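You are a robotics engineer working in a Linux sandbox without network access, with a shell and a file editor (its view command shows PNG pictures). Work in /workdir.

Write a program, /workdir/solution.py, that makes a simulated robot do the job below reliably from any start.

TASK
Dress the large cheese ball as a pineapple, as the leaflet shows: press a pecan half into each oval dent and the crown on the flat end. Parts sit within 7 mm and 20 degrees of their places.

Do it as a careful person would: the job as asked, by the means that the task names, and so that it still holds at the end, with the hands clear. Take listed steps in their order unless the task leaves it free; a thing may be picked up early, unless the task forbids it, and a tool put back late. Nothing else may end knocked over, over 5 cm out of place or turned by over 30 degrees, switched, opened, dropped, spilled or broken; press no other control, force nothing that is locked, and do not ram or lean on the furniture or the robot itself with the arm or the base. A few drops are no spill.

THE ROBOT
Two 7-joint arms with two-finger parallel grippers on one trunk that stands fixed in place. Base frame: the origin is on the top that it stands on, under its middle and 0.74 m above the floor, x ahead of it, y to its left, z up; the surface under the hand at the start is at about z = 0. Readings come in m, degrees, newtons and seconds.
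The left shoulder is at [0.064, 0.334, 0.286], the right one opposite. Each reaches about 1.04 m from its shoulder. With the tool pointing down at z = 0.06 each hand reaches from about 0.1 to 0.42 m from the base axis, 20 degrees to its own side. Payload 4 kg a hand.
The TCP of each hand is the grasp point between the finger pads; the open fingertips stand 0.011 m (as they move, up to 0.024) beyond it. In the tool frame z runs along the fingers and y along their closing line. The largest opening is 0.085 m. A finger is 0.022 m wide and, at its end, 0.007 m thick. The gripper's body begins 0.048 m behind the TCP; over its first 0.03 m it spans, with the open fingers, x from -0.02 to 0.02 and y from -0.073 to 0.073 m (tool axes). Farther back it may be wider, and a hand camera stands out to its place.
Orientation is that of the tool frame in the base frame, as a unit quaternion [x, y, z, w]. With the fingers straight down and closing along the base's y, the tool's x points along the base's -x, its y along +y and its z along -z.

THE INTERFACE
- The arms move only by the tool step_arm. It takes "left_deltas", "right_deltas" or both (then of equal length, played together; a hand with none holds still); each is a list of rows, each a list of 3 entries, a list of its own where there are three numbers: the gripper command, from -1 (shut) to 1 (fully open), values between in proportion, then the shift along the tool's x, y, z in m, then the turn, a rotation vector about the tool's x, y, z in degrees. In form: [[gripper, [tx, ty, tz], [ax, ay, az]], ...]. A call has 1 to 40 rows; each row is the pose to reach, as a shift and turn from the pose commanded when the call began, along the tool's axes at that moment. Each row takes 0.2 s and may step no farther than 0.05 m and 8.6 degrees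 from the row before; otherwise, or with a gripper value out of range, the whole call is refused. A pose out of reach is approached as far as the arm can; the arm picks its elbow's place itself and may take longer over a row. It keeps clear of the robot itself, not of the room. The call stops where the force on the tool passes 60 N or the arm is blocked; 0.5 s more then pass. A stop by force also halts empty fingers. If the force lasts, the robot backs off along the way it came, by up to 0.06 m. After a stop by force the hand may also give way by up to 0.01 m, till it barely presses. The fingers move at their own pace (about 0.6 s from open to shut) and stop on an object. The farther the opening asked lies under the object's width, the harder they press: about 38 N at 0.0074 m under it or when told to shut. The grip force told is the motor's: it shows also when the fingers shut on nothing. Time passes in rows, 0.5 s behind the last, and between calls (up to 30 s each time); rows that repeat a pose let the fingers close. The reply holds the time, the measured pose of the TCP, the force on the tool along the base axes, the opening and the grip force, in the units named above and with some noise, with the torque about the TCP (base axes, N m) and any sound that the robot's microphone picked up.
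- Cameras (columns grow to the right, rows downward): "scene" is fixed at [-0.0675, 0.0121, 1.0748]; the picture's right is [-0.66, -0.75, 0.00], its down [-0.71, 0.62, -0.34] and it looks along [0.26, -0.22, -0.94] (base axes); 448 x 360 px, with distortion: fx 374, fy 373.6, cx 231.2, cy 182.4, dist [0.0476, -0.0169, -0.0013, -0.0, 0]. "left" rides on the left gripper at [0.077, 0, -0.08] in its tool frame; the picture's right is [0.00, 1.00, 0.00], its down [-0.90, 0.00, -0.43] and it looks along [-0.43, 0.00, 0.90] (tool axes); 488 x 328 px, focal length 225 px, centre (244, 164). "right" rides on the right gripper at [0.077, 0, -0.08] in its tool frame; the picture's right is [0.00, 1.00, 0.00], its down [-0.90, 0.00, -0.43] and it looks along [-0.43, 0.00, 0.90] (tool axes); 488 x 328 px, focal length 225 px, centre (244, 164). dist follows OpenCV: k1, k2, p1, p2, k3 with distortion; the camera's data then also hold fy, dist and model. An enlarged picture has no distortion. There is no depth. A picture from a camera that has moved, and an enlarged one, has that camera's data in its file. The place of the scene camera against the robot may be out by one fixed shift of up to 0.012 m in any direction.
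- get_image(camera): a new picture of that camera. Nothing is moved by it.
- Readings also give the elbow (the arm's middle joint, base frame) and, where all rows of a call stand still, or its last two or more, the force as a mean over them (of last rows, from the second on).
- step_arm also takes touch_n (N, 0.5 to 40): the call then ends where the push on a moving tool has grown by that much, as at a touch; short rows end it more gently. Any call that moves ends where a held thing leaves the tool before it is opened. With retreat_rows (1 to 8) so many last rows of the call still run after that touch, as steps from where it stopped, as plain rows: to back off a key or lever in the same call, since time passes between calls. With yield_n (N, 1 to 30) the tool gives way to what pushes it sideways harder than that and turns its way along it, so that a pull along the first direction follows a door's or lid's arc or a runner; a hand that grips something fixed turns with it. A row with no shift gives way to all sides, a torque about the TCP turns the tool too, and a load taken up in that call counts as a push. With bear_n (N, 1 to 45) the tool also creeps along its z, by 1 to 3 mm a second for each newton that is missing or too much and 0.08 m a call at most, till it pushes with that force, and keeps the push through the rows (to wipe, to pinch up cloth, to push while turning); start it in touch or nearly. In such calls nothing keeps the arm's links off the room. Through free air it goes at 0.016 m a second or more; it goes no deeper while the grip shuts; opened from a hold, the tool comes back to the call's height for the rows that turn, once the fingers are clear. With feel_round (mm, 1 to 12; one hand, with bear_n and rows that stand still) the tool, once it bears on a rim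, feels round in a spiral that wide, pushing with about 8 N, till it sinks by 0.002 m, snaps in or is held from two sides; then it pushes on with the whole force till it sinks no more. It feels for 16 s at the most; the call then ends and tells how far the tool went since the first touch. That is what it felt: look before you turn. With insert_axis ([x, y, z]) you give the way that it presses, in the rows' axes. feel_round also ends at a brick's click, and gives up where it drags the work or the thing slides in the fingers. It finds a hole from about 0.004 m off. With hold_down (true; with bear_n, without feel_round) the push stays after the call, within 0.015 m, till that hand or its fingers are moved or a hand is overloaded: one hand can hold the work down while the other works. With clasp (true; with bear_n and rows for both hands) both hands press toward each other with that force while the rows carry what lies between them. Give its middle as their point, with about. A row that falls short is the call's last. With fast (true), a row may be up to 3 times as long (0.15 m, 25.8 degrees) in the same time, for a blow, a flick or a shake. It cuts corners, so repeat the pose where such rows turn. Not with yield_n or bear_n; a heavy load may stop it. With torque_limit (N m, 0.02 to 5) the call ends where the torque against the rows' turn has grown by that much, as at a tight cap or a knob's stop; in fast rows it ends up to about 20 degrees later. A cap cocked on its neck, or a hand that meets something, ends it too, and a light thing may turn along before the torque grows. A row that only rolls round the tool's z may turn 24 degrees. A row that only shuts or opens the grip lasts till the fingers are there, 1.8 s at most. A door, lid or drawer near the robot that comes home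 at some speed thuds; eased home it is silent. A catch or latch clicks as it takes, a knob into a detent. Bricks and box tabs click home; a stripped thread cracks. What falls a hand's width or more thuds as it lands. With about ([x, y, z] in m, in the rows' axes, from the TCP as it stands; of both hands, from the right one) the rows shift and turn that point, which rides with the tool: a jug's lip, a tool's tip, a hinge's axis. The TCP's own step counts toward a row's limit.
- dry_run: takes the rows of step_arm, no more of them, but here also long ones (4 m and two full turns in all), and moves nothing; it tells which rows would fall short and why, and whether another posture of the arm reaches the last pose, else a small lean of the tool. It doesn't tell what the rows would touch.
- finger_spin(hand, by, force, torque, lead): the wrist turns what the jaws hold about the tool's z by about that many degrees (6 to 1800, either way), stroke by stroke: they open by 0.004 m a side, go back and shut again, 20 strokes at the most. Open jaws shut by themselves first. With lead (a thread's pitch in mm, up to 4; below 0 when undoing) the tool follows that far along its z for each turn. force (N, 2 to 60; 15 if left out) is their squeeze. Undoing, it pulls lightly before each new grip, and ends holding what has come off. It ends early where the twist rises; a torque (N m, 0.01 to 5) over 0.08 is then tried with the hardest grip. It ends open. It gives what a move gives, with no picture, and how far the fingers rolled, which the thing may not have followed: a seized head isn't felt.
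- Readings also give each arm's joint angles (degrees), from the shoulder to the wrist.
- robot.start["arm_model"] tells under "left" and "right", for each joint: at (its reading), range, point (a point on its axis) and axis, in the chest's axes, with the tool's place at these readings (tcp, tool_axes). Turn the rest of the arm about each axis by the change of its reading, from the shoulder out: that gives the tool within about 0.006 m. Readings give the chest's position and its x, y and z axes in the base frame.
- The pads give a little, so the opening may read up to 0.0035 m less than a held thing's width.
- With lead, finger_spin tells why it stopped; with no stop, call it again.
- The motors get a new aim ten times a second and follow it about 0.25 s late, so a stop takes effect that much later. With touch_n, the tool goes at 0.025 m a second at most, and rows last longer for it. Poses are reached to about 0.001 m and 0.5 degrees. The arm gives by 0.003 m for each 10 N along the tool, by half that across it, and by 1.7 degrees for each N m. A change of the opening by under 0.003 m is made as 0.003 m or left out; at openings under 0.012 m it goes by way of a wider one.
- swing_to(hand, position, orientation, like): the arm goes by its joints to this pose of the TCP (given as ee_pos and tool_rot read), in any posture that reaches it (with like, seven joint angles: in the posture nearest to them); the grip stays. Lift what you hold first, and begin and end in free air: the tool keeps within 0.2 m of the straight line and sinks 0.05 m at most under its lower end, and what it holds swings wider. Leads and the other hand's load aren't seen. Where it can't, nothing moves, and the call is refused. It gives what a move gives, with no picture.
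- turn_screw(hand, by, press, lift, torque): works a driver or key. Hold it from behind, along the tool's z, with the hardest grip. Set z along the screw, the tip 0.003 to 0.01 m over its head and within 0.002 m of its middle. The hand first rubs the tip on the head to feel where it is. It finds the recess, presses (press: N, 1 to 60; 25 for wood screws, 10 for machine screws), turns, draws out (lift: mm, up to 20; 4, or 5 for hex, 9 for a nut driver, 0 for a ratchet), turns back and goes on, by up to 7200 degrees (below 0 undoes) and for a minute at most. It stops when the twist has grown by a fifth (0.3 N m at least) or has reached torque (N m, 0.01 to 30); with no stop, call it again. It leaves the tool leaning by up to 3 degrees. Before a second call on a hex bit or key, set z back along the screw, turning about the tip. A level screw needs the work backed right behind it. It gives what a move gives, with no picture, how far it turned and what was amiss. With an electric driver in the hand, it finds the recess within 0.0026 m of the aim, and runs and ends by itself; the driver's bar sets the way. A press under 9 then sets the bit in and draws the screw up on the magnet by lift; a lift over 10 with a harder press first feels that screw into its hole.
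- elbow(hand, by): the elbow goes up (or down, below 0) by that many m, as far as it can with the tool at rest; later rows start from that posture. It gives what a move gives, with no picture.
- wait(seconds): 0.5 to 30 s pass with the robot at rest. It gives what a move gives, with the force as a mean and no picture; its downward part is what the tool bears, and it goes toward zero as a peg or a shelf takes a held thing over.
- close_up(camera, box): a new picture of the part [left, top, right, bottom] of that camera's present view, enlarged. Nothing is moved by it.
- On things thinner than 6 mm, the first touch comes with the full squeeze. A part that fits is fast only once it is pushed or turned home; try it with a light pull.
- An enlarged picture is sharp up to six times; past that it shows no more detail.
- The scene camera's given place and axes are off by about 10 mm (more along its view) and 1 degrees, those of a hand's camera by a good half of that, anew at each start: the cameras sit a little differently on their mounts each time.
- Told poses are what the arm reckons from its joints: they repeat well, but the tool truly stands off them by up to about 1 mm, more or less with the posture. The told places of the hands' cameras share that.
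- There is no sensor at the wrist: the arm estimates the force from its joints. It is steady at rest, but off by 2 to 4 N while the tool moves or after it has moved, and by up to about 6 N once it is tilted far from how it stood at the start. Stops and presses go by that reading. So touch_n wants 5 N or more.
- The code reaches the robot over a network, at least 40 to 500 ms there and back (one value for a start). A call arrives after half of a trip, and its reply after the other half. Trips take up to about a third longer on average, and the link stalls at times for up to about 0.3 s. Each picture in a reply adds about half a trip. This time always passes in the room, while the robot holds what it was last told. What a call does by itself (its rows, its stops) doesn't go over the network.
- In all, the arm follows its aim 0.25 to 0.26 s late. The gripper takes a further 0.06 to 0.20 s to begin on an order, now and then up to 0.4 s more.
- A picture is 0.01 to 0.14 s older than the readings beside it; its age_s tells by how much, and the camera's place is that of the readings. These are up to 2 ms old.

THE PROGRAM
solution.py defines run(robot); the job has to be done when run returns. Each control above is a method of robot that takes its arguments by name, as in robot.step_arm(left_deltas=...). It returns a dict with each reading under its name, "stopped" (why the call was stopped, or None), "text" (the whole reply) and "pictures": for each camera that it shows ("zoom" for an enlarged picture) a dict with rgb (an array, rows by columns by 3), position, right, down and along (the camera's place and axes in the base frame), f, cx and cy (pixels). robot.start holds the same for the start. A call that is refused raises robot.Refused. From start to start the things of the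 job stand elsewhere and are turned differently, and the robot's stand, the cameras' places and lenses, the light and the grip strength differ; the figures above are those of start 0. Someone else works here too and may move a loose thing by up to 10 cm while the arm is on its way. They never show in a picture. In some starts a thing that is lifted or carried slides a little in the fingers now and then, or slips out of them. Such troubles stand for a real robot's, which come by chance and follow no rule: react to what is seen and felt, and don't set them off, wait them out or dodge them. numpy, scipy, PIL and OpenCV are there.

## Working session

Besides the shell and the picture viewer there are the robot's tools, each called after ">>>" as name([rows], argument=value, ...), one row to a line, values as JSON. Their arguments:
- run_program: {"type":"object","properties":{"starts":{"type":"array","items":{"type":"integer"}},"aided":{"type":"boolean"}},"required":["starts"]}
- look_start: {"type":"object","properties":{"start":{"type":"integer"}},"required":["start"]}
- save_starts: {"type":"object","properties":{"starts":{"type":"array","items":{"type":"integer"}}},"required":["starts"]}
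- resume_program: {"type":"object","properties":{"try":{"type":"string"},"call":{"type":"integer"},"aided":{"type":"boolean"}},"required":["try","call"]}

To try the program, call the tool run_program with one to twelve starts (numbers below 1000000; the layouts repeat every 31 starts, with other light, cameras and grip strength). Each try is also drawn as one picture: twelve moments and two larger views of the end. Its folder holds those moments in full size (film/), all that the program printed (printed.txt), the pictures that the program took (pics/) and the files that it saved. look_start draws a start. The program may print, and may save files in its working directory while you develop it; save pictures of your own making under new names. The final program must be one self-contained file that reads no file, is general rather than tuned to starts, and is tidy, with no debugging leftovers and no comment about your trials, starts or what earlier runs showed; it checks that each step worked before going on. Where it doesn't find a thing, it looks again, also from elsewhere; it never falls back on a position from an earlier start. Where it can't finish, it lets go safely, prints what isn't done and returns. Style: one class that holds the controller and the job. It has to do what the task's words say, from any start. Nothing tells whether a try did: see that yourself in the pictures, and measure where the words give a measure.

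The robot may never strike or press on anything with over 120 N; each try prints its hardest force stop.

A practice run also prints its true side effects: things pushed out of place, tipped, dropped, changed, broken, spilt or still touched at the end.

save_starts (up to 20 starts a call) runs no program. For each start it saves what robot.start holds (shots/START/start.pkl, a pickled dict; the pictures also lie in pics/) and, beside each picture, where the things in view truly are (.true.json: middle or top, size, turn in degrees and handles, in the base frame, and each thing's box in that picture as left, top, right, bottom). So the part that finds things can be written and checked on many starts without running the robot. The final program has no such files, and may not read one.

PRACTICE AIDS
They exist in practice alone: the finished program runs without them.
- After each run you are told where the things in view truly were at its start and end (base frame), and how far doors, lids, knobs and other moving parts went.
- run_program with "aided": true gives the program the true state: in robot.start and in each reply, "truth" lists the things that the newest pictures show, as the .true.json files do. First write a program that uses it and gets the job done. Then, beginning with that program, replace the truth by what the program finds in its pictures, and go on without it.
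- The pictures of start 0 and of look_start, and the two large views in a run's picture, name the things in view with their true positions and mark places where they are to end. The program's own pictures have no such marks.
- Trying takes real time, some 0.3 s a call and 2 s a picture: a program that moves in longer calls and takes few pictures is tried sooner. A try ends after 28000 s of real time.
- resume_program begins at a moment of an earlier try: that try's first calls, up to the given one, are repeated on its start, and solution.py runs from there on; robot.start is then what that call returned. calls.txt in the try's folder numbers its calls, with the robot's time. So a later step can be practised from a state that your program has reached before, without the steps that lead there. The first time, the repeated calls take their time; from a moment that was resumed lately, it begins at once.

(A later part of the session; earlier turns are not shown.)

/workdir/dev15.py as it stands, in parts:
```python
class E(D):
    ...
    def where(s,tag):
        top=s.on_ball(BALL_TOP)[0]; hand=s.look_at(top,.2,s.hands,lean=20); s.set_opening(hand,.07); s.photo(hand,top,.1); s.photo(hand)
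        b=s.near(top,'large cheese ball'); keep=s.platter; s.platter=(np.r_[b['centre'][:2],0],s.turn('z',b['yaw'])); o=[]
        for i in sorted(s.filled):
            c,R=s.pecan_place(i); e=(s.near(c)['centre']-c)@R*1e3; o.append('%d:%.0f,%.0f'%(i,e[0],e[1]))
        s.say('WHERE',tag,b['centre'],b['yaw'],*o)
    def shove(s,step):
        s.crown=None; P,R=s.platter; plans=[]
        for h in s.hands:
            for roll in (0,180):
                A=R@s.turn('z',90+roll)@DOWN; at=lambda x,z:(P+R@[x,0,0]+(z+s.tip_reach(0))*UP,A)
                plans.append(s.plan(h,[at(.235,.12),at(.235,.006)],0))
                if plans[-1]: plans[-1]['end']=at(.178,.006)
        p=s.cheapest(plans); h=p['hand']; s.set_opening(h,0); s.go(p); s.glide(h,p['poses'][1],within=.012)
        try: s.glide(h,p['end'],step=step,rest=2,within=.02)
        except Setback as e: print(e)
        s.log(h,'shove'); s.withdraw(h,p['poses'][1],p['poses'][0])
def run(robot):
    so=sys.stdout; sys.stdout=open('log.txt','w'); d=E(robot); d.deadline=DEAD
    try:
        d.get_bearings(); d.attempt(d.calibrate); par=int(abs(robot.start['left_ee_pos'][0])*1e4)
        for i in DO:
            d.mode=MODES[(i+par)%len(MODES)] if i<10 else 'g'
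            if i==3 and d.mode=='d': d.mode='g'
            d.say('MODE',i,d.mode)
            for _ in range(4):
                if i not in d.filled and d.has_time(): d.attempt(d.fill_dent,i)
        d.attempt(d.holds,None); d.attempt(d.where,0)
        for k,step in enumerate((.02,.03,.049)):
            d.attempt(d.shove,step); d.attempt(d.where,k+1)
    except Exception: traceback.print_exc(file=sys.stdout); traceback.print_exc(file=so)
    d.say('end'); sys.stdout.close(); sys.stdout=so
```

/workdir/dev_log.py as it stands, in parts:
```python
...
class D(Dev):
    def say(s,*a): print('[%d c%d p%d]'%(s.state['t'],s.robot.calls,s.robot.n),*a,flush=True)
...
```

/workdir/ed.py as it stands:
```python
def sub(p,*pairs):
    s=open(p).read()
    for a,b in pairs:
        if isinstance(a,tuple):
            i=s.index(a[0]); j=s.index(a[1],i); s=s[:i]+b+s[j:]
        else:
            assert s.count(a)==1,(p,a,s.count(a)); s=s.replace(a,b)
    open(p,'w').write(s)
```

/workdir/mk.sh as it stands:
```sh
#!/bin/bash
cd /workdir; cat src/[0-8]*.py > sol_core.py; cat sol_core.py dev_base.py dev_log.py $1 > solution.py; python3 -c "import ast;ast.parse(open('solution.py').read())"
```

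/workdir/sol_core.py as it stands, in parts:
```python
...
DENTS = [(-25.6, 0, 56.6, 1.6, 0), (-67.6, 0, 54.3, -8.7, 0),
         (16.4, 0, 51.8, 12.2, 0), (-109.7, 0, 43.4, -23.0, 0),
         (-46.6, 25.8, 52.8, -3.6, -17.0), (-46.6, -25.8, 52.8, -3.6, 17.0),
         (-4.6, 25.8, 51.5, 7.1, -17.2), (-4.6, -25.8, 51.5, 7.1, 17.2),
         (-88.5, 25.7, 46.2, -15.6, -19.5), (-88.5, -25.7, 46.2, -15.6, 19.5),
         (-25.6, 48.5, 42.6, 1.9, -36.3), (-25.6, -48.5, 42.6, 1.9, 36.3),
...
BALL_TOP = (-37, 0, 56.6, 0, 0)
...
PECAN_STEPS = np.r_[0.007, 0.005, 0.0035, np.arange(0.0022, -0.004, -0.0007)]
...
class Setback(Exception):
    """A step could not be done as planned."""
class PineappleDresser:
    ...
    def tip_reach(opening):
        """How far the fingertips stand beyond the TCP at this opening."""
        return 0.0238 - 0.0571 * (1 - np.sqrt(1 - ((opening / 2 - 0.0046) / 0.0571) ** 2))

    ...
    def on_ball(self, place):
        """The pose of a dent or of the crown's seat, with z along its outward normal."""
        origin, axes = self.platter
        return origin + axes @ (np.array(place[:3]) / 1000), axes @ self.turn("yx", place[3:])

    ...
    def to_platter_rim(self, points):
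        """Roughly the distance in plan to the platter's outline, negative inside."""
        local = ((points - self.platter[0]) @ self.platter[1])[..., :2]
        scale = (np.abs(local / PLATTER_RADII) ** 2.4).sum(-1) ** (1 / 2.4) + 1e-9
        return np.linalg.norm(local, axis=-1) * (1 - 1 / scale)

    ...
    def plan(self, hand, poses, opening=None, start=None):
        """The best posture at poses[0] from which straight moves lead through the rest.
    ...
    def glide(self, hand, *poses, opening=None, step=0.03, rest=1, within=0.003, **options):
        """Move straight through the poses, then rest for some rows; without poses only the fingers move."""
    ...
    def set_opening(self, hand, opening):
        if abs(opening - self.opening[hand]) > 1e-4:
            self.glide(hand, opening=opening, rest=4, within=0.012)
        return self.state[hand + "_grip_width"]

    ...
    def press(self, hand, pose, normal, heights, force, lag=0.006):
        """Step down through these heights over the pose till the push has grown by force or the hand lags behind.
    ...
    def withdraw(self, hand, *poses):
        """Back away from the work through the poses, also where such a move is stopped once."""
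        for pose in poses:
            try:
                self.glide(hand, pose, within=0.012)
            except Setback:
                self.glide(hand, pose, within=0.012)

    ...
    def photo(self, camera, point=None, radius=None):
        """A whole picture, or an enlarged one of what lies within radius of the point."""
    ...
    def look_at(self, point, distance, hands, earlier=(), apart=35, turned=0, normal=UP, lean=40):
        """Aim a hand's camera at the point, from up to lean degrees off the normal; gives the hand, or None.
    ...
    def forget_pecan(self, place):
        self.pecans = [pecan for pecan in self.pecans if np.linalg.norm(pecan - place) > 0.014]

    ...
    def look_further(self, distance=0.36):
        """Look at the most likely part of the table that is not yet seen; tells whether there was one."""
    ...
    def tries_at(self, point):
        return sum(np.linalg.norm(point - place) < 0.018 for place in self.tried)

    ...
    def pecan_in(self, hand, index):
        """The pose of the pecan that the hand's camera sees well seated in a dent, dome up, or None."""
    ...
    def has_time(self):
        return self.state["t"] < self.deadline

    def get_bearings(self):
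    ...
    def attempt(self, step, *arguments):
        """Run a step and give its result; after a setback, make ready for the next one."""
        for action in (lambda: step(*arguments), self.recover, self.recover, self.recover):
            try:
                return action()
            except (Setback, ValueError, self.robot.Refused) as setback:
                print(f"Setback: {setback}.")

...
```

>>> run_program(starts=[19,22], aided=true)

```text
start 19: the program ran to its end; ended at 289 s after 176 calls; force stops 1, the hardest at 60 N; side effects: none; picture: runs/062_start19/film.png
truly, at the start (base frame, m): large cheese ball middle [0.367, -0.208, 0.029], turned -91.0 degrees; pecan half middle [0.364, 0.021, 0.013], turned 141.0 degrees; pecan half middle [0.506, 0.056, 0.005], turned 124.0 degrees; pecan half middle [0.448, -0.54, 0.005], turned 106.0 degrees; pecan half middle [0.343, 0.159, 0.013], turned 77.0 degrees; pecan half middle [0.315, -0.419, 0.005], turned -171.0 degrees; pecan half middle [0.211, -0.227, 0.005], turned -151.0 degrees; pecan half middle [0.635, -0.537, 0.005], turned -73.0 degrees; pecan half middle [0.54, 0.186, 0.005], turned -75.0 degrees; pecan half middle [0.159, -0.338, 0.005], turned 30.0 degrees; pecan half middle [0.474, 0.141, 0.005], turned 55.0 degrees; pecan half middle [0.161, -0.158, 0.005], turned 9.0 degrees; pecan half middle [0.298, 0.259, 0.005], turned -110.0 degrees; pineapple crown middle [0.576, -0.536, 0.05], turned 174.0 degrees; pecan board middle [0.34, -0.53, 0.004], turned -90.0 degrees; leaflet middle [0.63, -0.201, 0.133], turned -86.0 degrees
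truly, at the end (base frame, m): large cheese ball middle [0.368, -0.202, 0.029], turned -91.0 degrees; pecan half middle [0.364, 0.021, 0.013], turned 141.0 degrees; pecan half middle [0.341, -0.107, 0.049], turned 84.0 degrees; pecan half middle [0.369, -0.132, 0.059], turned 89.0 degrees; pecan half middle [0.316, -0.37, 0.005], turned -180.0 degrees; pecan half middle [0.211, -0.227, 0.005], turned -151.0 degrees; pecan half middle [0.635, -0.537, 0.005], turned -73.0 degrees; pecan half middle [0.34, -0.196, 0.055], turned -89.0 degrees; pecan half middle [0.159, -0.338, 0.005], turned 30.0 degrees; pecan half middle [0.444, 0.06, 0.005], turned 58.0 degrees; pecan half middle [0.161, -0.158, 0.005], turned 9.0 degrees; pecan half middle [0.368, -0.176, 0.061], turned -91.0 degrees; pineapple crown middle [0.576, -0.536, 0.05], turned 174.0 degrees; leaflet middle [0.63, -0.201, 0.133], turned -86.0 degrees; pecan board middle [0.303, 0.095, 0.004], turned -94.0 degrees; pecan board middle [0.34, -0.525, 0.004], turned -90.0 degrees

start 22: the program ran to its end; ended at 373 s after 209 calls; force stops 0; side effects: none; picture: runs/062_start22/film.png
truly, at the start (base frame, m): large cheese ball middle [0.387, -0.225, 0.029], turned -88.0 degrees; pecan half middle [0.242, -0.197, 0.005], turned 121.0 degrees; pecan half middle [0.292, -0.585, 0.013], turned -11.0 degrees; pecan half middle [0.417, 0.175, 0.005], turned 58.0 degrees; pecan half middle [0.424, -0.675, 0.005], turned -7.0 degrees; pecan half middle [0.242, -0.105, 0.005], turned 162.0 degrees; pecan half middle [0.188, -0.615, 0.005], turned 30.0 degrees; pecan half middle [0.305, 0.085, 0.013], turned 170.0 degrees; pecan half middle [0.351, -0.533, 0.013], turned -99.0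 degrees; pecan half middle [0.421, 0.266, 0.005], turned -82.0 degrees; pecan half middle [0.31, -0.441, 0.013], turned -56.0 degrees; pecan half middle [0.132, -0.123, 0.005], turned 18.0 degrees; pecan half middle [0.286, -0.7, 0.005], turned -102.0 degrees; pecan half middle [0.406, 0.03, 0.005], turned 169.0 degrees; pecan half middle [0.239, -0.258, 0.005], turned 4.0 degrees; pineapple crown middle [0.469, -0.548, 0.05], turned 76.0 degrees
truly, at the end (base frame, m): large cheese ball middle [0.387, -0.215, 0.029], turned -88.0 degrees; pecan half middle [0.242, -0.197, 0.005], turned 121.0 degrees; pecan half middle [0.294, -0.588, 0.013], turned -13.0 degrees; pecan half middle [0.386, -0.189, 0.061], turned 92.0 degrees; pecan half middle [0.424, -0.675, 0.005], turned -7.0 degrees; pecan half middle [0.242, -0.105, 0.005], turned 162.0 degrees; pecan half middle [0.188, -0.615, 0.005], turned 30.0 degrees; pecan half middle [0.385, -0.144, 0.059], turned -88.0 degrees; pecan half middle [0.354, -0.536, 0.013], turned -100.0 degrees; pecan half middle [0.422, 0.269, 0.005], turned -79.0 degrees; pecan half middle [0.314, -0.444, 0.013], turned -57.0 degrees; pecan half middle [0.358, -0.211, 0.055], turned 94.0 degrees; pecan half middle [0.286, -0.7, 0.005], turned -102.0 degrees; pecan half middle [0.357, -0.126, 0.051], turned 87.0 degrees; pecan half middle [0.239, -0.258, 0.005], turned 4.0 degrees; pineapple crown middle [0.469, -0.548, 0.05], turned 76.0 degrees
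```

```bash
cd /workdir; grep -h "MODE\|WHERE\|shove\|Setb\|Error" runs/062_*/log.txt | cut -c1-200
```

```text
[53 c27 p14] MODE 0 d
[96 c52 p20] MODE 1 d
[125 c73 p26] MODE 7 d
[165 c98 p32] MODE 9 d
Setback: the fingers closed on nothing.
[232 c144 p44] WHERE 0 [0.367, -0.208, 0.029] -91.0 0:-1,1 1:-2,1 7:-0,-1 9:-4,-1
Setback: the right hand did not arrive: stopped in row 5 (right hand): the force on the tool passed its limit at 60 N (the readings are from after the stop); the commanded pose is now the measured one
[254 c156 p46] WHERE 1 [0.367, -0.208, 0.029] -91.0 0:-1,1 1:-2,1 7:-0,-1 9:-4,-1
shove dev [-1.1 -4.4  2.2] F [ 0.2  7.  -6.1] w 0.0 gf 26.3 
[271 c166 p48] WHERE 2 [0.368, -0.205, 0.029] -91.0 0:-1,-0 1:-2,-0 7:-1,-1 9:-5,-2
shove dev [-0.7 -4.5  2.2] F [-0.1  8.6 -7. ] w 0.0 gf 26.9 
[288 c176 p50] WHERE 3 [0.368, -0.202, 0.029] -91.0 0:-1,-0 1:-2,-0 7:-1,-1 9:-5,-2
[63 c30 p16] MODE 0 t
Setback: it slipped out of the fingers.
[165 c90 p29] MODE 1 d
[207 c111 p35] MODE 7 d
[244 c132 p41] MODE 9 t
[313 c177 p52] WHERE 0 [0.387, -0.225, 0.029] -88.0 0:-2,-0 1:-4,1 7:-2,-2 9:-1,1
shove dev [-0.7 -4.8  2.4] F [-0.1  7.2 -8.9] w 0.0 gf 30.8 
[337 c189 p54] WHERE 1 [0.387, -0.221, 0.029] -88.0 0:-1,-0 1:-3,0 7:-1,-2 9:-0,0
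shove dev [-0.5 -5.5  2.6] F [-0.2 10.2 -6.6] w 0.0 gf 31.0 
[354 c199 p56] WHERE 2 [0.387, -0.218, 0.029] -88.0 0:-1,-0 1:-3,0 7:-1,-2 9:-0,0
shove dev [-1.3 -5.4  2.4] F [ 0.3  9.9 -7.4] w 0.0 gf 31.5 
[371 c209 p58] WHERE 3 [0.387, -0.215, 0.029] -88.0 0:-1,-0 1:-3,0 7:-1,-2 9:-0,0
```

```bash
cd /workdir; python3 - <<'E'
from ed import sub
sub('dev15.py',("[at(.235,.12),at(.235,.006)]","[at(.245,.12),at(.245,.0105)]"),("plans[-1]['end']=at(.178,.006)","plans[-1]['end']=at(.15,.0105)"),("enumerate((.02,.03,.049))","enumerate((.032,.049))"),
("        s.say('WHERE'","        s.say('WHERE'"))
E
(cat dev15.py; echo "DEAD=300; DO=(0,1,7,9); MODES='ddt'") > /tmp/d.py; ./mk.sh /tmp/d.py
```

```text
(no output)
```

>>> run_program(starts=[22,15], aided=true)

```text
start 22: the program ran to its end; ended at 328 s after 182 calls; force stops 0; side effects: none; picture: runs/063_start22/film.png
truly, at the start (base frame, m): large cheese ball middle [0.387, -0.225, 0.029], turned -88.0 degrees; pecan half middle [0.242, -0.197, 0.005], turned 121.0 degrees; pecan half middle [0.292, -0.585, 0.013], turned -11.0 degrees; pecan half middle [0.417, 0.175, 0.005], turned 58.0 degrees; pecan half middle [0.424, -0.675, 0.005], turned -7.0 degrees; pecan half middle [0.242, -0.105, 0.005], turned 162.0 degrees; pecan half middle [0.188, -0.615, 0.005], turned 30.0 degrees; pecan half middle [0.305, 0.085, 0.013], turned 170.0 degrees; pecan half middle [0.351, -0.533, 0.013], turned -99.0 degrees; pecan half middle [0.421, 0.266, 0.005], turned -82.0 degrees; pecan half middle [0.31, -0.441, 0.013], turned -56.0 degrees; pecan half middle [0.132, -0.123, 0.005], turned 18.0 degrees; pecan half middle [0.286, -0.7, 0.005], turned -102.0 degrees; pecan half middle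 [0.406, 0.03, 0.005], turned 169.0 degrees; pecan half middle [0.239, -0.258, 0.005], turned 4.0 degrees; pineapple crown middle [0.469, -0.548, 0.05], turned 76.0 degrees
truly, at the end (base frame, m): large cheese ball middle [0.384, -0.154, 0.029], turned -88.0 degrees; pecan half middle [0.242, -0.197, 0.005], turned 121.0 degrees; pecan half middle [0.292, -0.585, 0.013], turned -11.0 degrees; pecan half middle [0.383, -0.08, 0.058], turned 91.0 degrees; pecan half middle [0.424, -0.675, 0.005], turned -7.0 degrees; pecan half middle [0.242, -0.105, 0.005], turned 162.0 degrees; pecan half middle [0.188, -0.615, 0.005], turned 30.0 degrees; pecan half middle [0.356, -0.15, 0.055], turned 94.0 degrees; pecan half middle [0.351, -0.533, 0.013], turned -99.0 degrees; pecan half middle [0.384, -0.127, 0.061], turned -89.0 degrees; pecan half middle [0.31, -0.441, 0.013], turned -56.0 degrees; pecan half middle [0.355, -0.063, 0.05], turned 86.0 degrees; pecan half middle [0.286, -0.7, 0.005], turned -102.0 degrees; pecan half middle [0.406, 0.03, 0.005], turned 169.0 degrees; pecan half middle [0.239, -0.258, 0.005], turned 4.0 degrees; pineapple crown middle [0.469, -0.548, 0.05], turned 76.0 degrees

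start 15: the program ran to its end; ended at 364 s after 215 calls; force stops 1, the hardest at 179 N; side effects: none; picture: runs/063_start15/film.png
truly, at the start (base frame, m): large cheese ball middle [0.313, -0.174, 0.029], turned -89.0 degrees; pecan half middle [0.287, 0.242, 0.011], turned 69.0 degrees; pecan half middle [0.165, -0.31, 0.005], turned 81.0 degrees; pecan half middle [0.183, -0.043, 0.005], turned -86.0 degrees; pecan half middle [0.436, -0.428, 0.005], turned -36.0 degrees; pecan half middle [0.429, 0.096, 0.005], turned 106.0 degrees; pecan half middle [0.388, -0.557, 0.01], turned 98.0 degrees; pecan half middle [0.339, 0.132, 0.013], turned 13.0 degrees; pecan half middle [0.217, -0.45, 0.011], turned 26.0 degrees; pecan half middle [0.219, 0.093, 0.013], turned -4.0 degrees; pecan half middle [0.157, -0.437, 0.005], turned 38.0 degrees; pecan half middle [0.126, 0.171, 0.005], turned -30.0 degrees; pecan half middle [0.556, -0.385, 0.005], turned 18.0 degrees; pecan half middle [0.435, 0.05, 0.005], turned 4.0 degrees; pecan half middle [0.271, -0.568, 0.013], turned -173.0 degrees; pineapple crown middle [0.472, -0.522, 0.05], turned -104.0 degrees
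truly, at the end (base frame, m): large cheese ball middle [0.31, -0.291, 0.03], turned -89.0 degrees; pecan half middle [0.1, -0.161, 0.005], turned 44.0 degrees; pecan half middle [0.165, -0.31, 0.005], turned 81.0 degrees; pecan half middle [0.183, -0.043, 0.005], turned -86.0 degrees; pecan half middle [0.436, -0.428, 0.005], turned -36.0 degrees; pecan half middle [0.429, 0.096, 0.005], turned 106.0 degrees; pecan half middle [0.021, -0.16, 0.005], turned -44.0 degrees; pecan half middle [0.283, -0.286, 0.057], turned -87.0 degrees; pecan half middle [0.219, 0.093, 0.013], turned -4.0 degrees; pecan half middle [0.153, 0.249, 0.005], turned -35.0 degrees; pecan half middle [0.288, -0.144, 0.018], turned 28.0 degrees; pecan half middle [0.435, 0.05, 0.005], turned 4.0 degrees; pecan half middle [0.31, -0.264, 0.063], turned -89.0 degrees; leaflet middle [0.578, -0.1, 0.133], turned -93.0 degrees; pecan board middle [0.299, -0.55, 0.004], turned -91.0 degrees; pecan board middle [0.276, 0.143, 0.004], turned -101.0 degrees
```

```bash
cd /workdir; grep -h "MODE\|WHERE\|shove\|Setb\|Error" runs/063_*/log.txt | cut -c1-200
```

```text
[53 c28 p14] MODE 0 t
Setback: its shape is not seen clearly.
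[191 c112 p33] MODE 1 d
[282 c164 p44] MODE 7 d
[319 c188 p50] MODE 9 t
[323 c192 p52] WHERE 0 [0.312, -0.174, 0.029] -89.0 0:-1,0 1:-2,0 7:-0,0
shove dev [0. 0. 0.] F [ 2.6 -8.2 -4.6] w 0.0 gf 25.2 
[346 c205 p54] WHERE 1 [0.31, -0.234, 0.029] -89.0 0:-2,-1 1:-8,-1 7:-1,-1
shove dev [0. 0. 0.] F [-0.5 -2.4 -1.2] w 0.0004 gf 0.1 stopped in row 4 (right hand): the force on the tool passed its limit at 179 N (the readings are from after the stop); the commanded pose is now
[363 c215 p56] WHERE 2 [0.31, -0.291, 0.03] -89.0 0:-2,0 1:41,0 7:-2,1
[63 c30 p16] MODE 0 t
[135 c72 p25] MODE 1 d
[171 c93 p31] MODE 7 d
[209 c114 p37] MODE 9 t
[282 c160 p48] WHERE 0 [0.387, -0.225, 0.029] -88.0 0:-2,1 1:-3,1 7:0,-1 9:-2,1
shove dev [ 0.1 -0.7 -1. ] F [0.9 4.8 2. ] w 0.0 gf 33.1 
[308 c172 p50] WHERE 1 [0.386, -0.189, 0.029] -88.0 0:-1,1 1:-3,1 7:0,-1 9:-2,1
shove dev [ 0.7 -0.6 -1. ] F [0.5 4.6 2. ] w 0.0 gf 28.8 
[327 c182 p52] WHERE 2 [0.384, -0.154, 0.029] -88.0 0:-2,1 1:-6,2 7:-1,-1 9:-2,1
```

```bash
cd /workdir; rm dev15.py
cat > dev16.py <<'E'
class E(D):
    drop=False; mode=None
    def lay_in(s,hand,index,tool,force):
        if not s.drop: return super().lay_in(hand,index,tool,force)
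        n=s.on_ball(DENTS[index])[1][:,2]
        s.glide(hand,(tool[0]+.0025*n,tool[1]),step=.003,rest=3,within=.012); s.held=None
        s.glide(hand,opening=s.state[hand+'_grip_width']+.004,rest=8,within=.012); return True
    def press_home(s,plan,index,pecan):
        if s.mode:
            hand,(hover,_,(_,axes))=plan['hand'],plan['poses']; normal=s.on_ball(DENTS[index])[1][:,2]
            top=pecan[0]+.0045*normal-s.tip_reach(0)*axes[:,2],axes
            s.set_opening(hand,0)
            if s.mode=='t': s.press(hand,top,normal,np.arange(.005,-.0061,-.001),5,.0035)
            else:
                s.press(hand,top,normal,PECAN_STEPS[1:],2.5,.0016)
                s.glide(hand,(s.aim[hand][0]+.008*normal,axes),step=.001 if s.mode=='u' else .008,rest=1,within=.012)
            s.withdraw(hand,hover); s.set_opening(hand,.03); p=s.pecan_in(hand,index)
            s.say('TAP',s.mode,index,hand,'moved %.1f'%(1e3*np.linalg.norm(p[0]-pecan[0]) if p else 99))
            if not p: raise Setback('tap lost it')
        s.filled.add(index); s.forget_pecan(pecan[0])
    def choose_pecan(s,index,hands):
        s.pecans=[p for p in s.pecans if s.to_platter_rim(p)>0]
        while not s.pecans and s.look_further(): s.pecans=[p for p in s.pecans if s.to_platter_rim(p)>0]
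        if not s.pecans: raise Setback('none')
        return min(s.pecans,key=lambda p:s.tries_at(p)+np.linalg.norm(p-s.platter[0]))
    def locate_platter(s): pass
def run(robot):
    so=sys.stdout; sys.stdout=open('log.txt','w'); d=E(robot); d.deadline=1400; rg=np.random.default_rng(int(abs(robot.start['left_ee_pos'][0])*1e4))
    def fill(i):
        d.say('MODE',i,d.drop,d.mode)
        for _ in range(3):
            if i not in d.filled and d.has_time(): d.attempt(d.fill_dent,i)
        d.attempt(d.holds,None)
    try:
        d.get_bearings(); d.attempt(d.calibrate)
        for i in (1,0): d.drop,d.mode=True,'ux'[rg.integers(2)]; fill(i)
        d.drop,d.mode=False,None
        for i in (7,3,13,11,12,10): fill(i)
        while d.has_time() and d.filled-{0,1}:
            for i in (7,11,13,3,12,10):
                for _ in range(2):
                    if i in d.filled and d.has_time(): d.mode='tux'[rg.integers(3)]; d.attempt(d.firm_up,i)
        d.photo(d.look_at(d.on_ball(BALL_TOP)[0],.2,d.hands))
    except Exception: traceback.print_exc(file=sys.stdout); traceback.print_exc(file=so)
    d.say('end'); sys.stdout.close(); sys.stdout=so
E
./mk.sh dev16.py
```

```text
(no output)
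```

>>> run_program(starts=[19,24,20,22,28,27,30,17], aided=true)

```text
start 19: the program ran to its end; ended at 1417 s after 1022 calls; force stops 0; side effects: none; picture: runs/064_start19/film.png
truly, at the start (base frame, m): large cheese ball middle [0.367, -0.208, 0.029], turned -91.0 degrees; pecan half middle [0.364, 0.021, 0.013], turned 141.0 degrees; pecan half middle [0.506, 0.056, 0.005], turned 124.0 degrees; pecan half middle [0.448, -0.54, 0.005], turned 106.0 degrees; pecan half middle [0.343, 0.159, 0.013], turned 77.0 degrees; pecan half middle [0.315, -0.419, 0.005], turned -171.0 degrees; pecan half middle [0.211, -0.227, 0.005], turned -151.0 degrees; pecan half middle [0.635, -0.537, 0.005], turned -73.0 degrees; pecan half middle [0.54, 0.186, 0.005], turned -75.0 degrees; pecan half middle [0.159, -0.338, 0.005], turned 30.0 degrees; pecan half middle [0.474, 0.141, 0.005], turned 55.0 degrees; pecan half middle [0.161, -0.158, 0.005], turned 9.0 degrees; pecan half middle [0.298, 0.259, 0.005], turned -110.0 degrees; pineapple crown middle [0.576, -0.536, 0.05], turned 174.0 degrees; pecan board middle [0.34, -0.53, 0.004], turned -90.0 degrees; leaflet middle [0.63, -0.201, 0.133], turned -86.0 degrees
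truly, at the end (base frame, m): large cheese ball middle [0.368, -0.208, 0.029], turned -91.0 degrees; pecan half middle [0.287, -0.208, 0.017], turned 52.0 degrees; pecan half middle [0.101, -0.562, 0.005], turned -3.0 degrees; pecan half middle [0.37, -0.096, 0.048], turned 89.0 degrees; pecan half middle [0.448, -0.54, 0.005], turned 106.0 degrees; pecan half middle [0.28, -0.177, 0.015], turned -94.0 degrees; pecan half middle [0.315, -0.419, 0.005], turned -171.0 degrees; pecan half middle [0.369, -0.137, 0.059], turned -91.0 degrees; pecan half middle [0.635, -0.537, 0.005], turned -73.0 degrees; pecan half middle [0.422, -0.139, 0.042], turned -85.0 degrees; pecan half middle [0.159, -0.338, 0.005], turned 30.0 degrees; pecan half middle [0.317, -0.138, 0.042], turned -97.0 degrees; pecan half middle [0.368, -0.182, 0.061], turned 89.0 degrees; pecan half middle [0.42, -0.182, 0.045], turned -93.0 degrees; pineapple crown middle [0.576, -0.536, 0.05], turned 174.0 degrees; leaflet middle [0.63, -0.201, 0.133], turned -86.0 degrees

start 24: the program ran to its end; ended at 1429 s after 811 calls; force stops 0; side effects: none; picture: runs/064_start24/film.png
truly, at the start (base frame, m): large cheese ball middle [0.379, -0.218, 0.029], turned -94.0 degrees; pecan half middle [0.413, 0.017, 0.005], turned 102.0 degrees; pecan half middle [0.33, -0.468, 0.013], turned 175.0 degrees; pecan half middle [0.617, 0.066, 0.005], turned -72.0 degrees; pecan half middle [0.521, -0.466, 0.005], turned 143.0 degrees; pecan half middle [0.308, 0.289, 0.005], turned 146.0 degrees; pecan half middle [0.294, -0.519, 0.013], turned -6.0 degrees; pecan half middle [0.375, 0.116, 0.009], turned -118.0 degrees; pecan half middle [0.467, -0.48, 0.005], turned -112.0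 degrees; pecan half middle [0.454, 0.096, 0.005], turned 163.0 degrees; pecan half middle [0.217, -0.538, 0.005], turned -24.0 degrees; pecan half middle [0.305, 0.087, 0.013], turned -180.0 degrees; pecan half middle [0.178, -0.364, 0.005], turned 102.0 degrees; pecan half middle [0.331, 0.203, 0.009], turned 94.0 degrees; pecan half middle [0.175, -0.228, 0.005], turned 70.0 degrees; pineapple crown middle [0.498, -0.545, 0.05], turned -4.0 degrees
truly, at the end (base frame, m): large cheese ball middle [0.378, -0.218, 0.029], turned -94.0 degrees; pecan half middle [0.411, 0.014, 0.005], turned 122.0 degrees; pecan half middle [0.38, -0.191, 0.061], turned -94.0 degrees; pecan half middle [0.617, 0.066, 0.005], turned -72.0 degrees; pecan half middle [0.521, -0.466, 0.005], turned 143.0 degrees; pecan half middle [0.436, -0.153, 0.041], turned 92.0 degrees; pecan half middle [0.388, -0.106, 0.048], turned 86.0 degrees; pecan half middle [0.58, -0.52, 0.005], turned -179.0 degrees; pecan half middle [0.467, -0.48, 0.005], turned -112.0 degrees; pecan half middle [0.352, -0.211, 0.056], turned 88.0 degrees; pecan half middle [0.333, -0.144, 0.043], turned 80.0 degrees; pecan half middle [0.364, -0.065, 0.014], turned -173.0 degrees; pecan half middle [0.178, -0.364, 0.005], turned 102.0 degrees; pecan half middle [0.433, -0.195, 0.045], turned 85.0 degrees; pecan half middle [0.383, -0.148, 0.059], turned 86.0 degrees; pineapple crown middle [0.498, -0.545, 0.05], turned -4.0 degrees

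start 20: the program ran to its end; ended at 1415 s after 878 calls; force stops 0; side effects: none; picture: runs/064_start20/film.png
truly, at the start (base frame, m): large cheese ball middle [0.334, -0.158, 0.029], turned -89.0 degrees; pecan half middle [0.34, 0.079, 0.005], turned -59.0 degrees; pecan half middle [0.089, -0.593, 0.005], turned 26.0 degrees; pecan half middle [0.258, 0.309, 0.005], turned -21.0 degrees; pecan half middle [0.339, -0.63, 0.005], turned 154.0 degrees; pecan half middle [0.245, 0.157, 0.013], turned 44.0 degrees; pecan half middle [0.204, -0.345, 0.009], turned 111.0 degrees; pecan half middle [0.49, 0.224, 0.005], turned 3.0 degrees; pecan half middle [0.484, -0.489, 0.005], turned -154.0 degrees; pecan half middle [0.193, -0.1, 0.005], turned -45.0 degrees; pecan half middle [0.148, -0.267, 0.005], turned 3.0 degrees; pecan half middle [0.198, 0.221, 0.013], turned 117.0 degrees; pecan half middle [0.143, -0.194, 0.005], turned 168.0 degrees; pecan half middle [0.408, 0.148, 0.005], turned -53.0 degrees; pecan half middle [0.308, -0.493, 0.013], turned -37.0 degrees; pineapple crown middle [0.422, -0.402, 0.05], turned 76.0 degrees
truly, at the end (base frame, m): large cheese ball middle [0.334, -0.158, 0.029], turned -89.0 degrees; pecan half middle [0.332, -0.008, 0.022], turned -89.0 degrees; pecan half middle [0.089, -0.593, 0.005], turned 26.0 degrees; pecan half middle [0.258, 0.309, 0.005], turned -21.0 degrees; pecan half middle [0.386, -0.131, 0.045], turned -90.0 degrees; pecan half middle [0.28, -0.09, 0.042], turned 85.0 degrees; pecan half middle [0.228, -0.301, 0.005], turned 144.0 degrees; pecan half middle [0.386, -0.09, 0.041], turned 97.0 degrees; pecan half middle [0.484, -0.489, 0.005], turned -154.0 degrees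; pecan half middle [0.334, -0.087, 0.059], turned -89.0 degrees; pecan half middle [0.148, -0.267, 0.005], turned 3.0 degrees; pecan half middle [0.198, 0.221, 0.013], turned 117.0 degrees; pecan half middle [0.334, -0.133, 0.061], turned -89.0 degrees; pecan half middle [0.212, -0.155, 0.005], turned -89.0 degrees; pineapple crown middle [0.422, -0.402, 0.05], turned 76.0 degrees; leaflet middle [0.596, -0.187, 0.133], turned -90.0 degrees

start 22: the program ran to its end; ended at 1435 s after 872 calls; force stops 0; side effects: none; picture: runs/064_start22/film.png
truly, at the start (base frame, m): large cheese ball middle [0.387, -0.225, 0.029], turned -88.0 degrees; pecan half middle [0.242, -0.197, 0.005], turned 121.0 degrees; pecan half middle [0.292, -0.585, 0.013], turned -11.0 degrees; pecan half middle [0.417, 0.175, 0.005], turned 58.0 degrees; pecan half middle [0.424, -0.675, 0.005], turned -7.0 degrees; pecan half middle [0.242, -0.105, 0.005], turned 162.0 degrees; pecan half middle [0.188, -0.615, 0.005], turned 30.0 degrees; pecan half middle [0.305, 0.085, 0.013], turned 170.0 degrees; pecan half middle [0.351, -0.533, 0.013], turned -99.0 degrees; pecan half middle [0.421, 0.266, 0.005], turned -82.0 degrees; pecan half middle [0.31, -0.441, 0.013], turned -56.0 degrees; pecan half middle [0.132, -0.123, 0.005], turned 18.0 degrees; pecan half middle [0.286, -0.7, 0.005], turned -102.0 degrees; pecan half middle [0.406, 0.03, 0.005], turned 169.0 degrees; pecan half middle [0.239, -0.258, 0.005], turned 4.0 degrees; pineapple crown middle [0.469, -0.548, 0.05], turned 76.0 degrees
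truly, at the end (base frame, m): large cheese ball middle [0.387, -0.224, 0.029], turned -88.0 degrees; pecan half middle [0.385, -0.154, 0.059], turned 92.0 degrees; pecan half middle [0.292, -0.585, 0.013], turned -11.0 degrees; pecan half middle [0.417, 0.175, 0.005], turned 58.0 degrees; pecan half middle [0.424, -0.675, 0.005], turned -7.0 degrees; pecan half middle [0.302, -0.219, 0.015], turned 52.0 degrees; pecan half middle [0.188, -0.615, 0.005], turned 30.0 degrees; pecan half middle [0.438, -0.154, 0.042], turned -82.0 degrees; pecan half middle [0.439, -0.198, 0.046], turned -89.0 degrees; pecan half middle [0.421, 0.266, 0.005], turned -82.0 degrees; pecan half middle [0.384, -0.112, 0.048], turned 92.0 degrees; pecan half middle [0.335, -0.2, 0.046], turned -87.0 degrees; pecan half middle [0.286, -0.7, 0.005], turned -102.0 degrees; pecan half middle [0.333, -0.156, 0.042], turned 86.0 degrees; pecan half middle [0.387, -0.197, 0.061], turned 91.0 degrees; pineapple crown middle [0.469, -0.548, 0.05], turned 76.0 degrees

start 28: the program ran to its end; ended at 1418 s after 788 calls; force stops 0; side effects: none; picture: runs/064_start28/film.png
truly, at the start (base frame, m): large cheese ball middle [0.302, -0.063, 0.029], turned 94.0 degrees; pecan half middle [0.388, 0.444, 0.005], turned 170.0 degrees; pecan half middle [0.332, -0.522, 0.005], turned -15.0 degrees; pecan half middle [0.182, 0.203, 0.013], turned -87.0 degrees; pecan half middle [0.29, -0.28, 0.009], turned -179.0 degrees; pecan half middle [0.235, 0.326, 0.013], turned 170.0 degrees; pecan half middle [0.344, -0.399, 0.013], turned 76.0 degrees; pecan half middle [0.325, 0.31, 0.013], turned -61.0 degrees; pecan half middle [0.447, -0.099, 0.005], turned 72.0 degrees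; pecan half middle [0.45, 0.118, 0.005], turned -115.0 degrees; pecan half middle [0.24, -0.429, 0.013], turned -136.0 degrees; pecan half middle [0.197, 0.154, 0.009], turned 95.0 degrees; pecan half middle [0.118, -0.194, 0.005], turned -78.0 degrees; pecan half middle [0.392, 0.278, 0.005], turned -100.0 degrees; pecan half middle [0.432, -0.285, 0.005], turned -47.0 degrees; pineapple crown middle [0.428, -0.353, 0.05], turned -11.0 degrees
truly, at the end (base frame, m): large cheese ball middle [0.302, -0.063, 0.029], turned 95.0 degrees; pecan half middle [0.332, -0.522, 0.005], turned -15.0 degrees; pecan half middle [0.357, -0.086, 0.046], turned -84.0 degrees; pecan half middle [0.255, -0.136, 0.042], turned -79.0 degrees; pecan half middle [0.235, 0.326, 0.013], turned 170.0 degrees; pecan half middle [0.344, -0.399, 0.013], turned 76.0 degrees; pecan half middle [0.325, 0.31, 0.013], turned -61.0 degrees; pecan half middle [0.307, -0.133, 0.059], turned 94.0 degrees; pecan half middle [0.33, -0.066, 0.056], turned -83.0 degrees; pecan half middle [0.24, -0.429, 0.013], turned -136.0 degrees; pecan half middle [0.311, -0.176, 0.048], turned -85.0 degrees; pecan half middle [0.304, -0.089, 0.061], turned 94.0 degrees; pecan half middle [0.252, -0.094, 0.045], turned 94.0 degrees; pecan half middle [0.36, -0.128, 0.042], turned -92.0 degrees; pineapple crown middle [0.428, -0.353, 0.05], turned -11.0 degrees; leaflet middle [0.586, -0.06, 0.133], turned -90.0 degrees

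start 27: the program ran to its end; ended at 1406 s after 960 calls; force stops 0; side effects: none; picture: runs/064_start27/film.png
truly, at the start (base frame, m): large cheese ball middle [0.389, -0.227, 0.029], turned -97.0 degrees; pecan half middle [0.195, -0.113, 0.005], turned -106.0 degrees; pecan half middle [0.183, -0.186, 0.005], turned 153.0 degrees; pecan half middle [0.303, -0.013, 0.005], turned -179.0 degrees; pecan half middle [0.36, 0.094, 0.013], turned 14.0 degrees; pecan half middle [0.238, 0.027, 0.005], turned 92.0 degrees; pecan half middle [0.544, 0.094, 0.005], turned -60.0 degrees; pecan half middle [0.256, -0.577, 0.011], turned -141.0 degrees; pecan half middle [0.178, 0.095, 0.005], turned -23.0 degrees; pecan half middle [0.583, -0.501, 0.005], turned -132.0 degrees; pecan half middle [0.447, 0.237, 0.005], turned 134.0 degrees; pecan half middle [0.226, -0.18, 0.005], turned 83.0 degrees; pineapple crown middle [0.496, -0.509, 0.05], turned 88.0 degrees; pecan board middle [0.34, 0.11, 0.004], turned -90.0 degrees; leaflet middle [0.628, -0.204, 0.133], turned -91.0 degrees; pecan board middle [0.34, -0.53, 0.004], turned -90.0 degrees
truly, at the end (base frame, m): large cheese ball middle [0.388, -0.226, 0.029], turned -97.0 degrees; pecan half middle [0.363, -0.218, 0.056], turned -95.0 degrees; pecan half middle [0.392, -0.2, 0.061], turned -97.0 degrees; pecan half middle [0.345, -0.152, 0.043], turned 77.0 degrees; pecan half middle [0.086, -0.462, 0.005], turned -46.0 degrees; pecan half middle [0.306, -0.192, 0.015], turned -103.0 degrees; pecan half middle [0.261, -0.713, 0.005], turned 169.0 degrees; pecan half middle [0.403, -0.115, 0.048], turned 83.0 degrees; pecan half middle [0.166, -0.501, 0.005], turned -15.0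 degrees; pecan half middle [0.449, -0.165, 0.042], turned 89.0 degrees; pecan half middle [0.478, -0.209, 0.015], turned -93.0 degrees; pecan half middle [0.178, 0.095, 0.005], turned -23.0 degrees; pecan half middle [0.447, 0.237, 0.005], turned 134.0 degrees; pecan half middle [0.397, -0.156, 0.059], turned 84.0 degrees; pineapple crown middle [0.496, -0.509, 0.05], turned 88.0 degrees; leaflet middle [0.628, -0.204, 0.133], turned -91.0 degrees

start 30: the program ran to its end; ended at 1407 s after 838 calls; force stops 0; side effects: none; picture: runs/064_start30/film.png
truly, at the start (base frame, m): large cheese ball middle [0.389, -0.213, 0.029], turned -87.0 degrees; pecan half middle [0.24, -0.184, 0.005], turned 165.0 degrees; pecan half middle [0.469, -0.522, 0.005], turned -113.0 degrees; pecan half middle [0.283, 0.087, 0.013], turned -105.0 degrees; pecan half middle [0.355, -0.543, 0.013], turned 13.0 degrees; pecan half middle [0.546, 0.112, 0.005], turned 63.0 degrees; pecan half middle [0.203, -0.577, 0.009], turned -116.0 degrees; pecan half middle [0.454, 0.058, 0.005], turned -152.0 degrees; pecan half middle [0.188, -0.269, 0.005], turned -177.0 degrees; pecan half middle [0.233, -0.114, 0.005], turned 43.0 degrees; pecan half middle [0.46, -0.657, 0.005], turned -78.0 degrees; pecan half middle [0.447, 0.163, 0.005], turned 172.0 degrees; pecan half middle [0.248, -0.507, 0.013], turned -177.0 degrees; pecan half middle [0.358, 0.054, 0.009], turned 101.0 degrees; pecan half middle [0.242, -0.333, 0.005], turned 53.0 degrees; pineapple crown middle [0.59, -0.543, 0.05], turned 16.0 degrees
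truly, at the end (base frame, m): large cheese ball middle [0.388, -0.212, 0.029], turned -87.0 degrees; pecan half middle [0.384, -0.143, 0.059], turned -87.0 degrees; pecan half middle [0.438, -0.142, 0.041], turned -81.0 degrees; pecan half middle [0.439, -0.184, 0.045], turned -88.0 degrees; pecan half middle [0.355, -0.543, 0.013], turned 13.0 degrees; pecan half middle [0.203, -0.577, 0.009], turned -116.0 degrees; pecan half middle [0.335, -0.19, 0.046], turned 95.0 degrees; pecan half middle [0.383, -0.1, 0.048], turned -87.0 degrees; pecan half middle [0.386, -0.186, 0.061], turned 93.0 degrees; pecan half middle [0.46, -0.657, 0.005], turned -78.0 degrees; pecan half middle [0.447, 0.163, 0.005], turned 172.0 degrees; pecan half middle [0.248, -0.507, 0.013], turned -177.0 degrees; pecan half middle [0.332, -0.146, 0.043], turned -93.0 degrees; pecan half middle [0.36, -0.209, 0.056], turned 96.0 degrees; pineapple crown middle [0.59, -0.543, 0.05], turned 16.0 degrees; leaflet middle [0.624, -0.223, 0.133], turned -87.0 degrees

start 17: the program ran to its end; ended at 1434 s after 996 calls; force stops 0; side effects: none; picture: runs/064_start17/film.png
truly, at the start (base frame, m): large cheese ball middle [0.325, -0.16, 0.029], turned -90.0 degrees; pecan half middle [0.173, -0.231, 0.005], turned 87.0 degrees; pecan half middle [0.396, -0.505, 0.005], turned -88.0 degrees; pecan half middle [0.2, 0.058, 0.005], turned 6.0 degrees; pecan half middle [0.071, -0.256, 0.005], turned 95.0 degrees; pecan half middle [0.136, -0.068, 0.005], turned -170.0 degrees; pecan half middle [0.381, -0.625, 0.005], turned 89.0 degrees; pecan half middle [0.201, 0.109, 0.013], turned -53.0 degrees; pecan half middle [0.362, -0.37, 0.005], turned -179.0 degrees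; pecan half middle [0.512, 0.087, 0.005], turned -30.0 degrees; pecan half middle [0.481, -0.463, 0.005], turned -29.0 degrees; pecan half middle [0.417, 0.067, 0.005], turned -157.0 degrees; pecan half middle [0.179, -0.172, 0.005], turned -148.0 degrees; pecan half middle [0.302, 0.25, 0.013], turned 2.0 degrees; pecan half middle [0.24, -0.569, 0.013], turned -7.0 degrees; pineapple crown middle [0.388, -0.436, 0.05], turned 125.0 degrees
truly, at the end (base frame, m): large cheese ball middle [0.324, -0.16, 0.029], turned -90.0 degrees; pecan half middle [0.324, -0.134, 0.061], turned 90.0 degrees; pecan half middle [0.378, -0.133, 0.044], turned -91.0 degrees; pecan half middle [0.325, -0.047, 0.048], turned 90.0 degrees; pecan half middle [0.071, -0.256, 0.005], turned 95.0 degrees; pecan half middle [0.136, -0.068, 0.005], turned -170.0 degrees; pecan half middle [0.381, -0.625, 0.005], turned 89.0 degrees; pecan half middle [0.272, -0.091, 0.043], turned -96.0 degrees; pecan half middle [0.362, -0.37, 0.005], turned -179.0 degrees; pecan half middle [0.273, -0.133, 0.046], turned -89.0 degrees; pecan half middle [0.404, -0.079, 0.015], turned 104.0 degrees; pecan half middle [0.297, -0.155, 0.056], turned 92.0 degrees; pecan half middle [0.324, -0.09, 0.059], turned -90.0 degrees; pecan half middle [0.302, 0.25, 0.013], turned 2.0 degrees; pecan half middle [0.24, -0.569, 0.013], turned -7.0 degrees; pineapple crown middle [0.388, -0.436, 0.05], turned 125.0 degrees
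```

```bash
cd /workdir; for f in runs/064_*; do echo $f $(grep -h "TAP\|left its" $f/log.txt | awk '/TAP/{printf "%s%s%s ",$5,$6,($9>0.7?"("$9")":""); next}{printf "! "}'); done; python3 track.py '064_*'
```

```text
runs/064_start17 x1 x0 u7 u7 x11 x11 t13 u13 x3 x3 ! t10 u10 u7 u7 x11 x11 u13 x13 u3 t3 t10 u10 t7 x7 u11 x11 u13 t13 u3 t3 t10 t10 x7 x7 x11 t11 u13 u13 x3 x3 u10 x10 u7
runs/064_start19 u1 u0 ! ! x13 t13 t3 u3 u12 t12 u10 x10 x13 x13 u3 t3 t12 u12 u10 t10 t13 u13 x3 t3 u12 x12 u10 u10 u13 t13 x3 x3 t12 u12 x10 x10 t13 u13 t3 x3 x12 t12 t10 t10 t13 t13 x3
runs/064_start20 x1 x0 ! t13 u13 ! u12 x12 t10 t10 u13 x13 x12 x12 x10 t10 t13 x13 t12 t12 x10 u10 x13 x13 x12 x12 x10 t10 u13 t13 u12 t12 t10 x10 u13 t13 x12
runs/064_start22 u1 u0 ! t11 t11 t13 x13 t3 t3 u12 x12 t10 u10 t11 t11 x13 u13 t3 t3 x12 t12 x10 t10 u11 t11 u13 x13 u3 u3 x12 t12 t10 t10 t11 t11 u13 x13
runs/064_start24 u1 x0 u7 x7 u13 u13 t3 x3 x12 t12 u10 x10 t7 u7 t13 x13 u3 u3 t12 t12 u10 u10 u7 u7 t13 u13
runs/064_start27 x1 u0 t7 u7 t11 t11 t13 x13 t3 x3 x12 x12 ! x7 u7 t11 u11(99.0) x13 x13 t3 t3 x12 u12 u7 t7 t13 u13 t3 u3 x12 t12 t7 u7 t13 u13 u3 x3
runs/064_start28 u1 x0 t7 u7 t11 t11 u13 t13 t3 x3 x12 u12 u10 x10 u7 u7 u11 t11 t13 x13 t3 x3 u12 u12 x10 t10
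runs/064_start30 u1 x0 x7 t7 t11 t11 x13 u13 x3 u3 x12 x12 t10 x10 x7 u7 t11 x11 t13 x13 t3 x3 x12 u12 t10 u10 x7 x7 u11 t11 u13 t13 x3 u3
## runs/064_start17
## runs/064_start19
  7 220(p37):-1,0 451(p74):-0,-4 last seen 451
  12 446(p72):-1,2 451(p74):-2,4 470(p75):-2,2 last seen 1417
## runs/064_start20
  7 303(p44):-1,0 511(p78):1,-3 569(p85):2,-5 730(p106):3,-7 last seen 731
## runs/064_start22
  7 221(p36):-2,0 283(p44):-2,-2 287(p45):0,-4 342(p52):1,-6 407(p61):3,-9 last seen 407
## runs/064_start24
## runs/064_start27
## runs/064_start28
  1 116(p24):-2,-0 417(p57):-2,2 last seen 1416
## runs/064_start30
```

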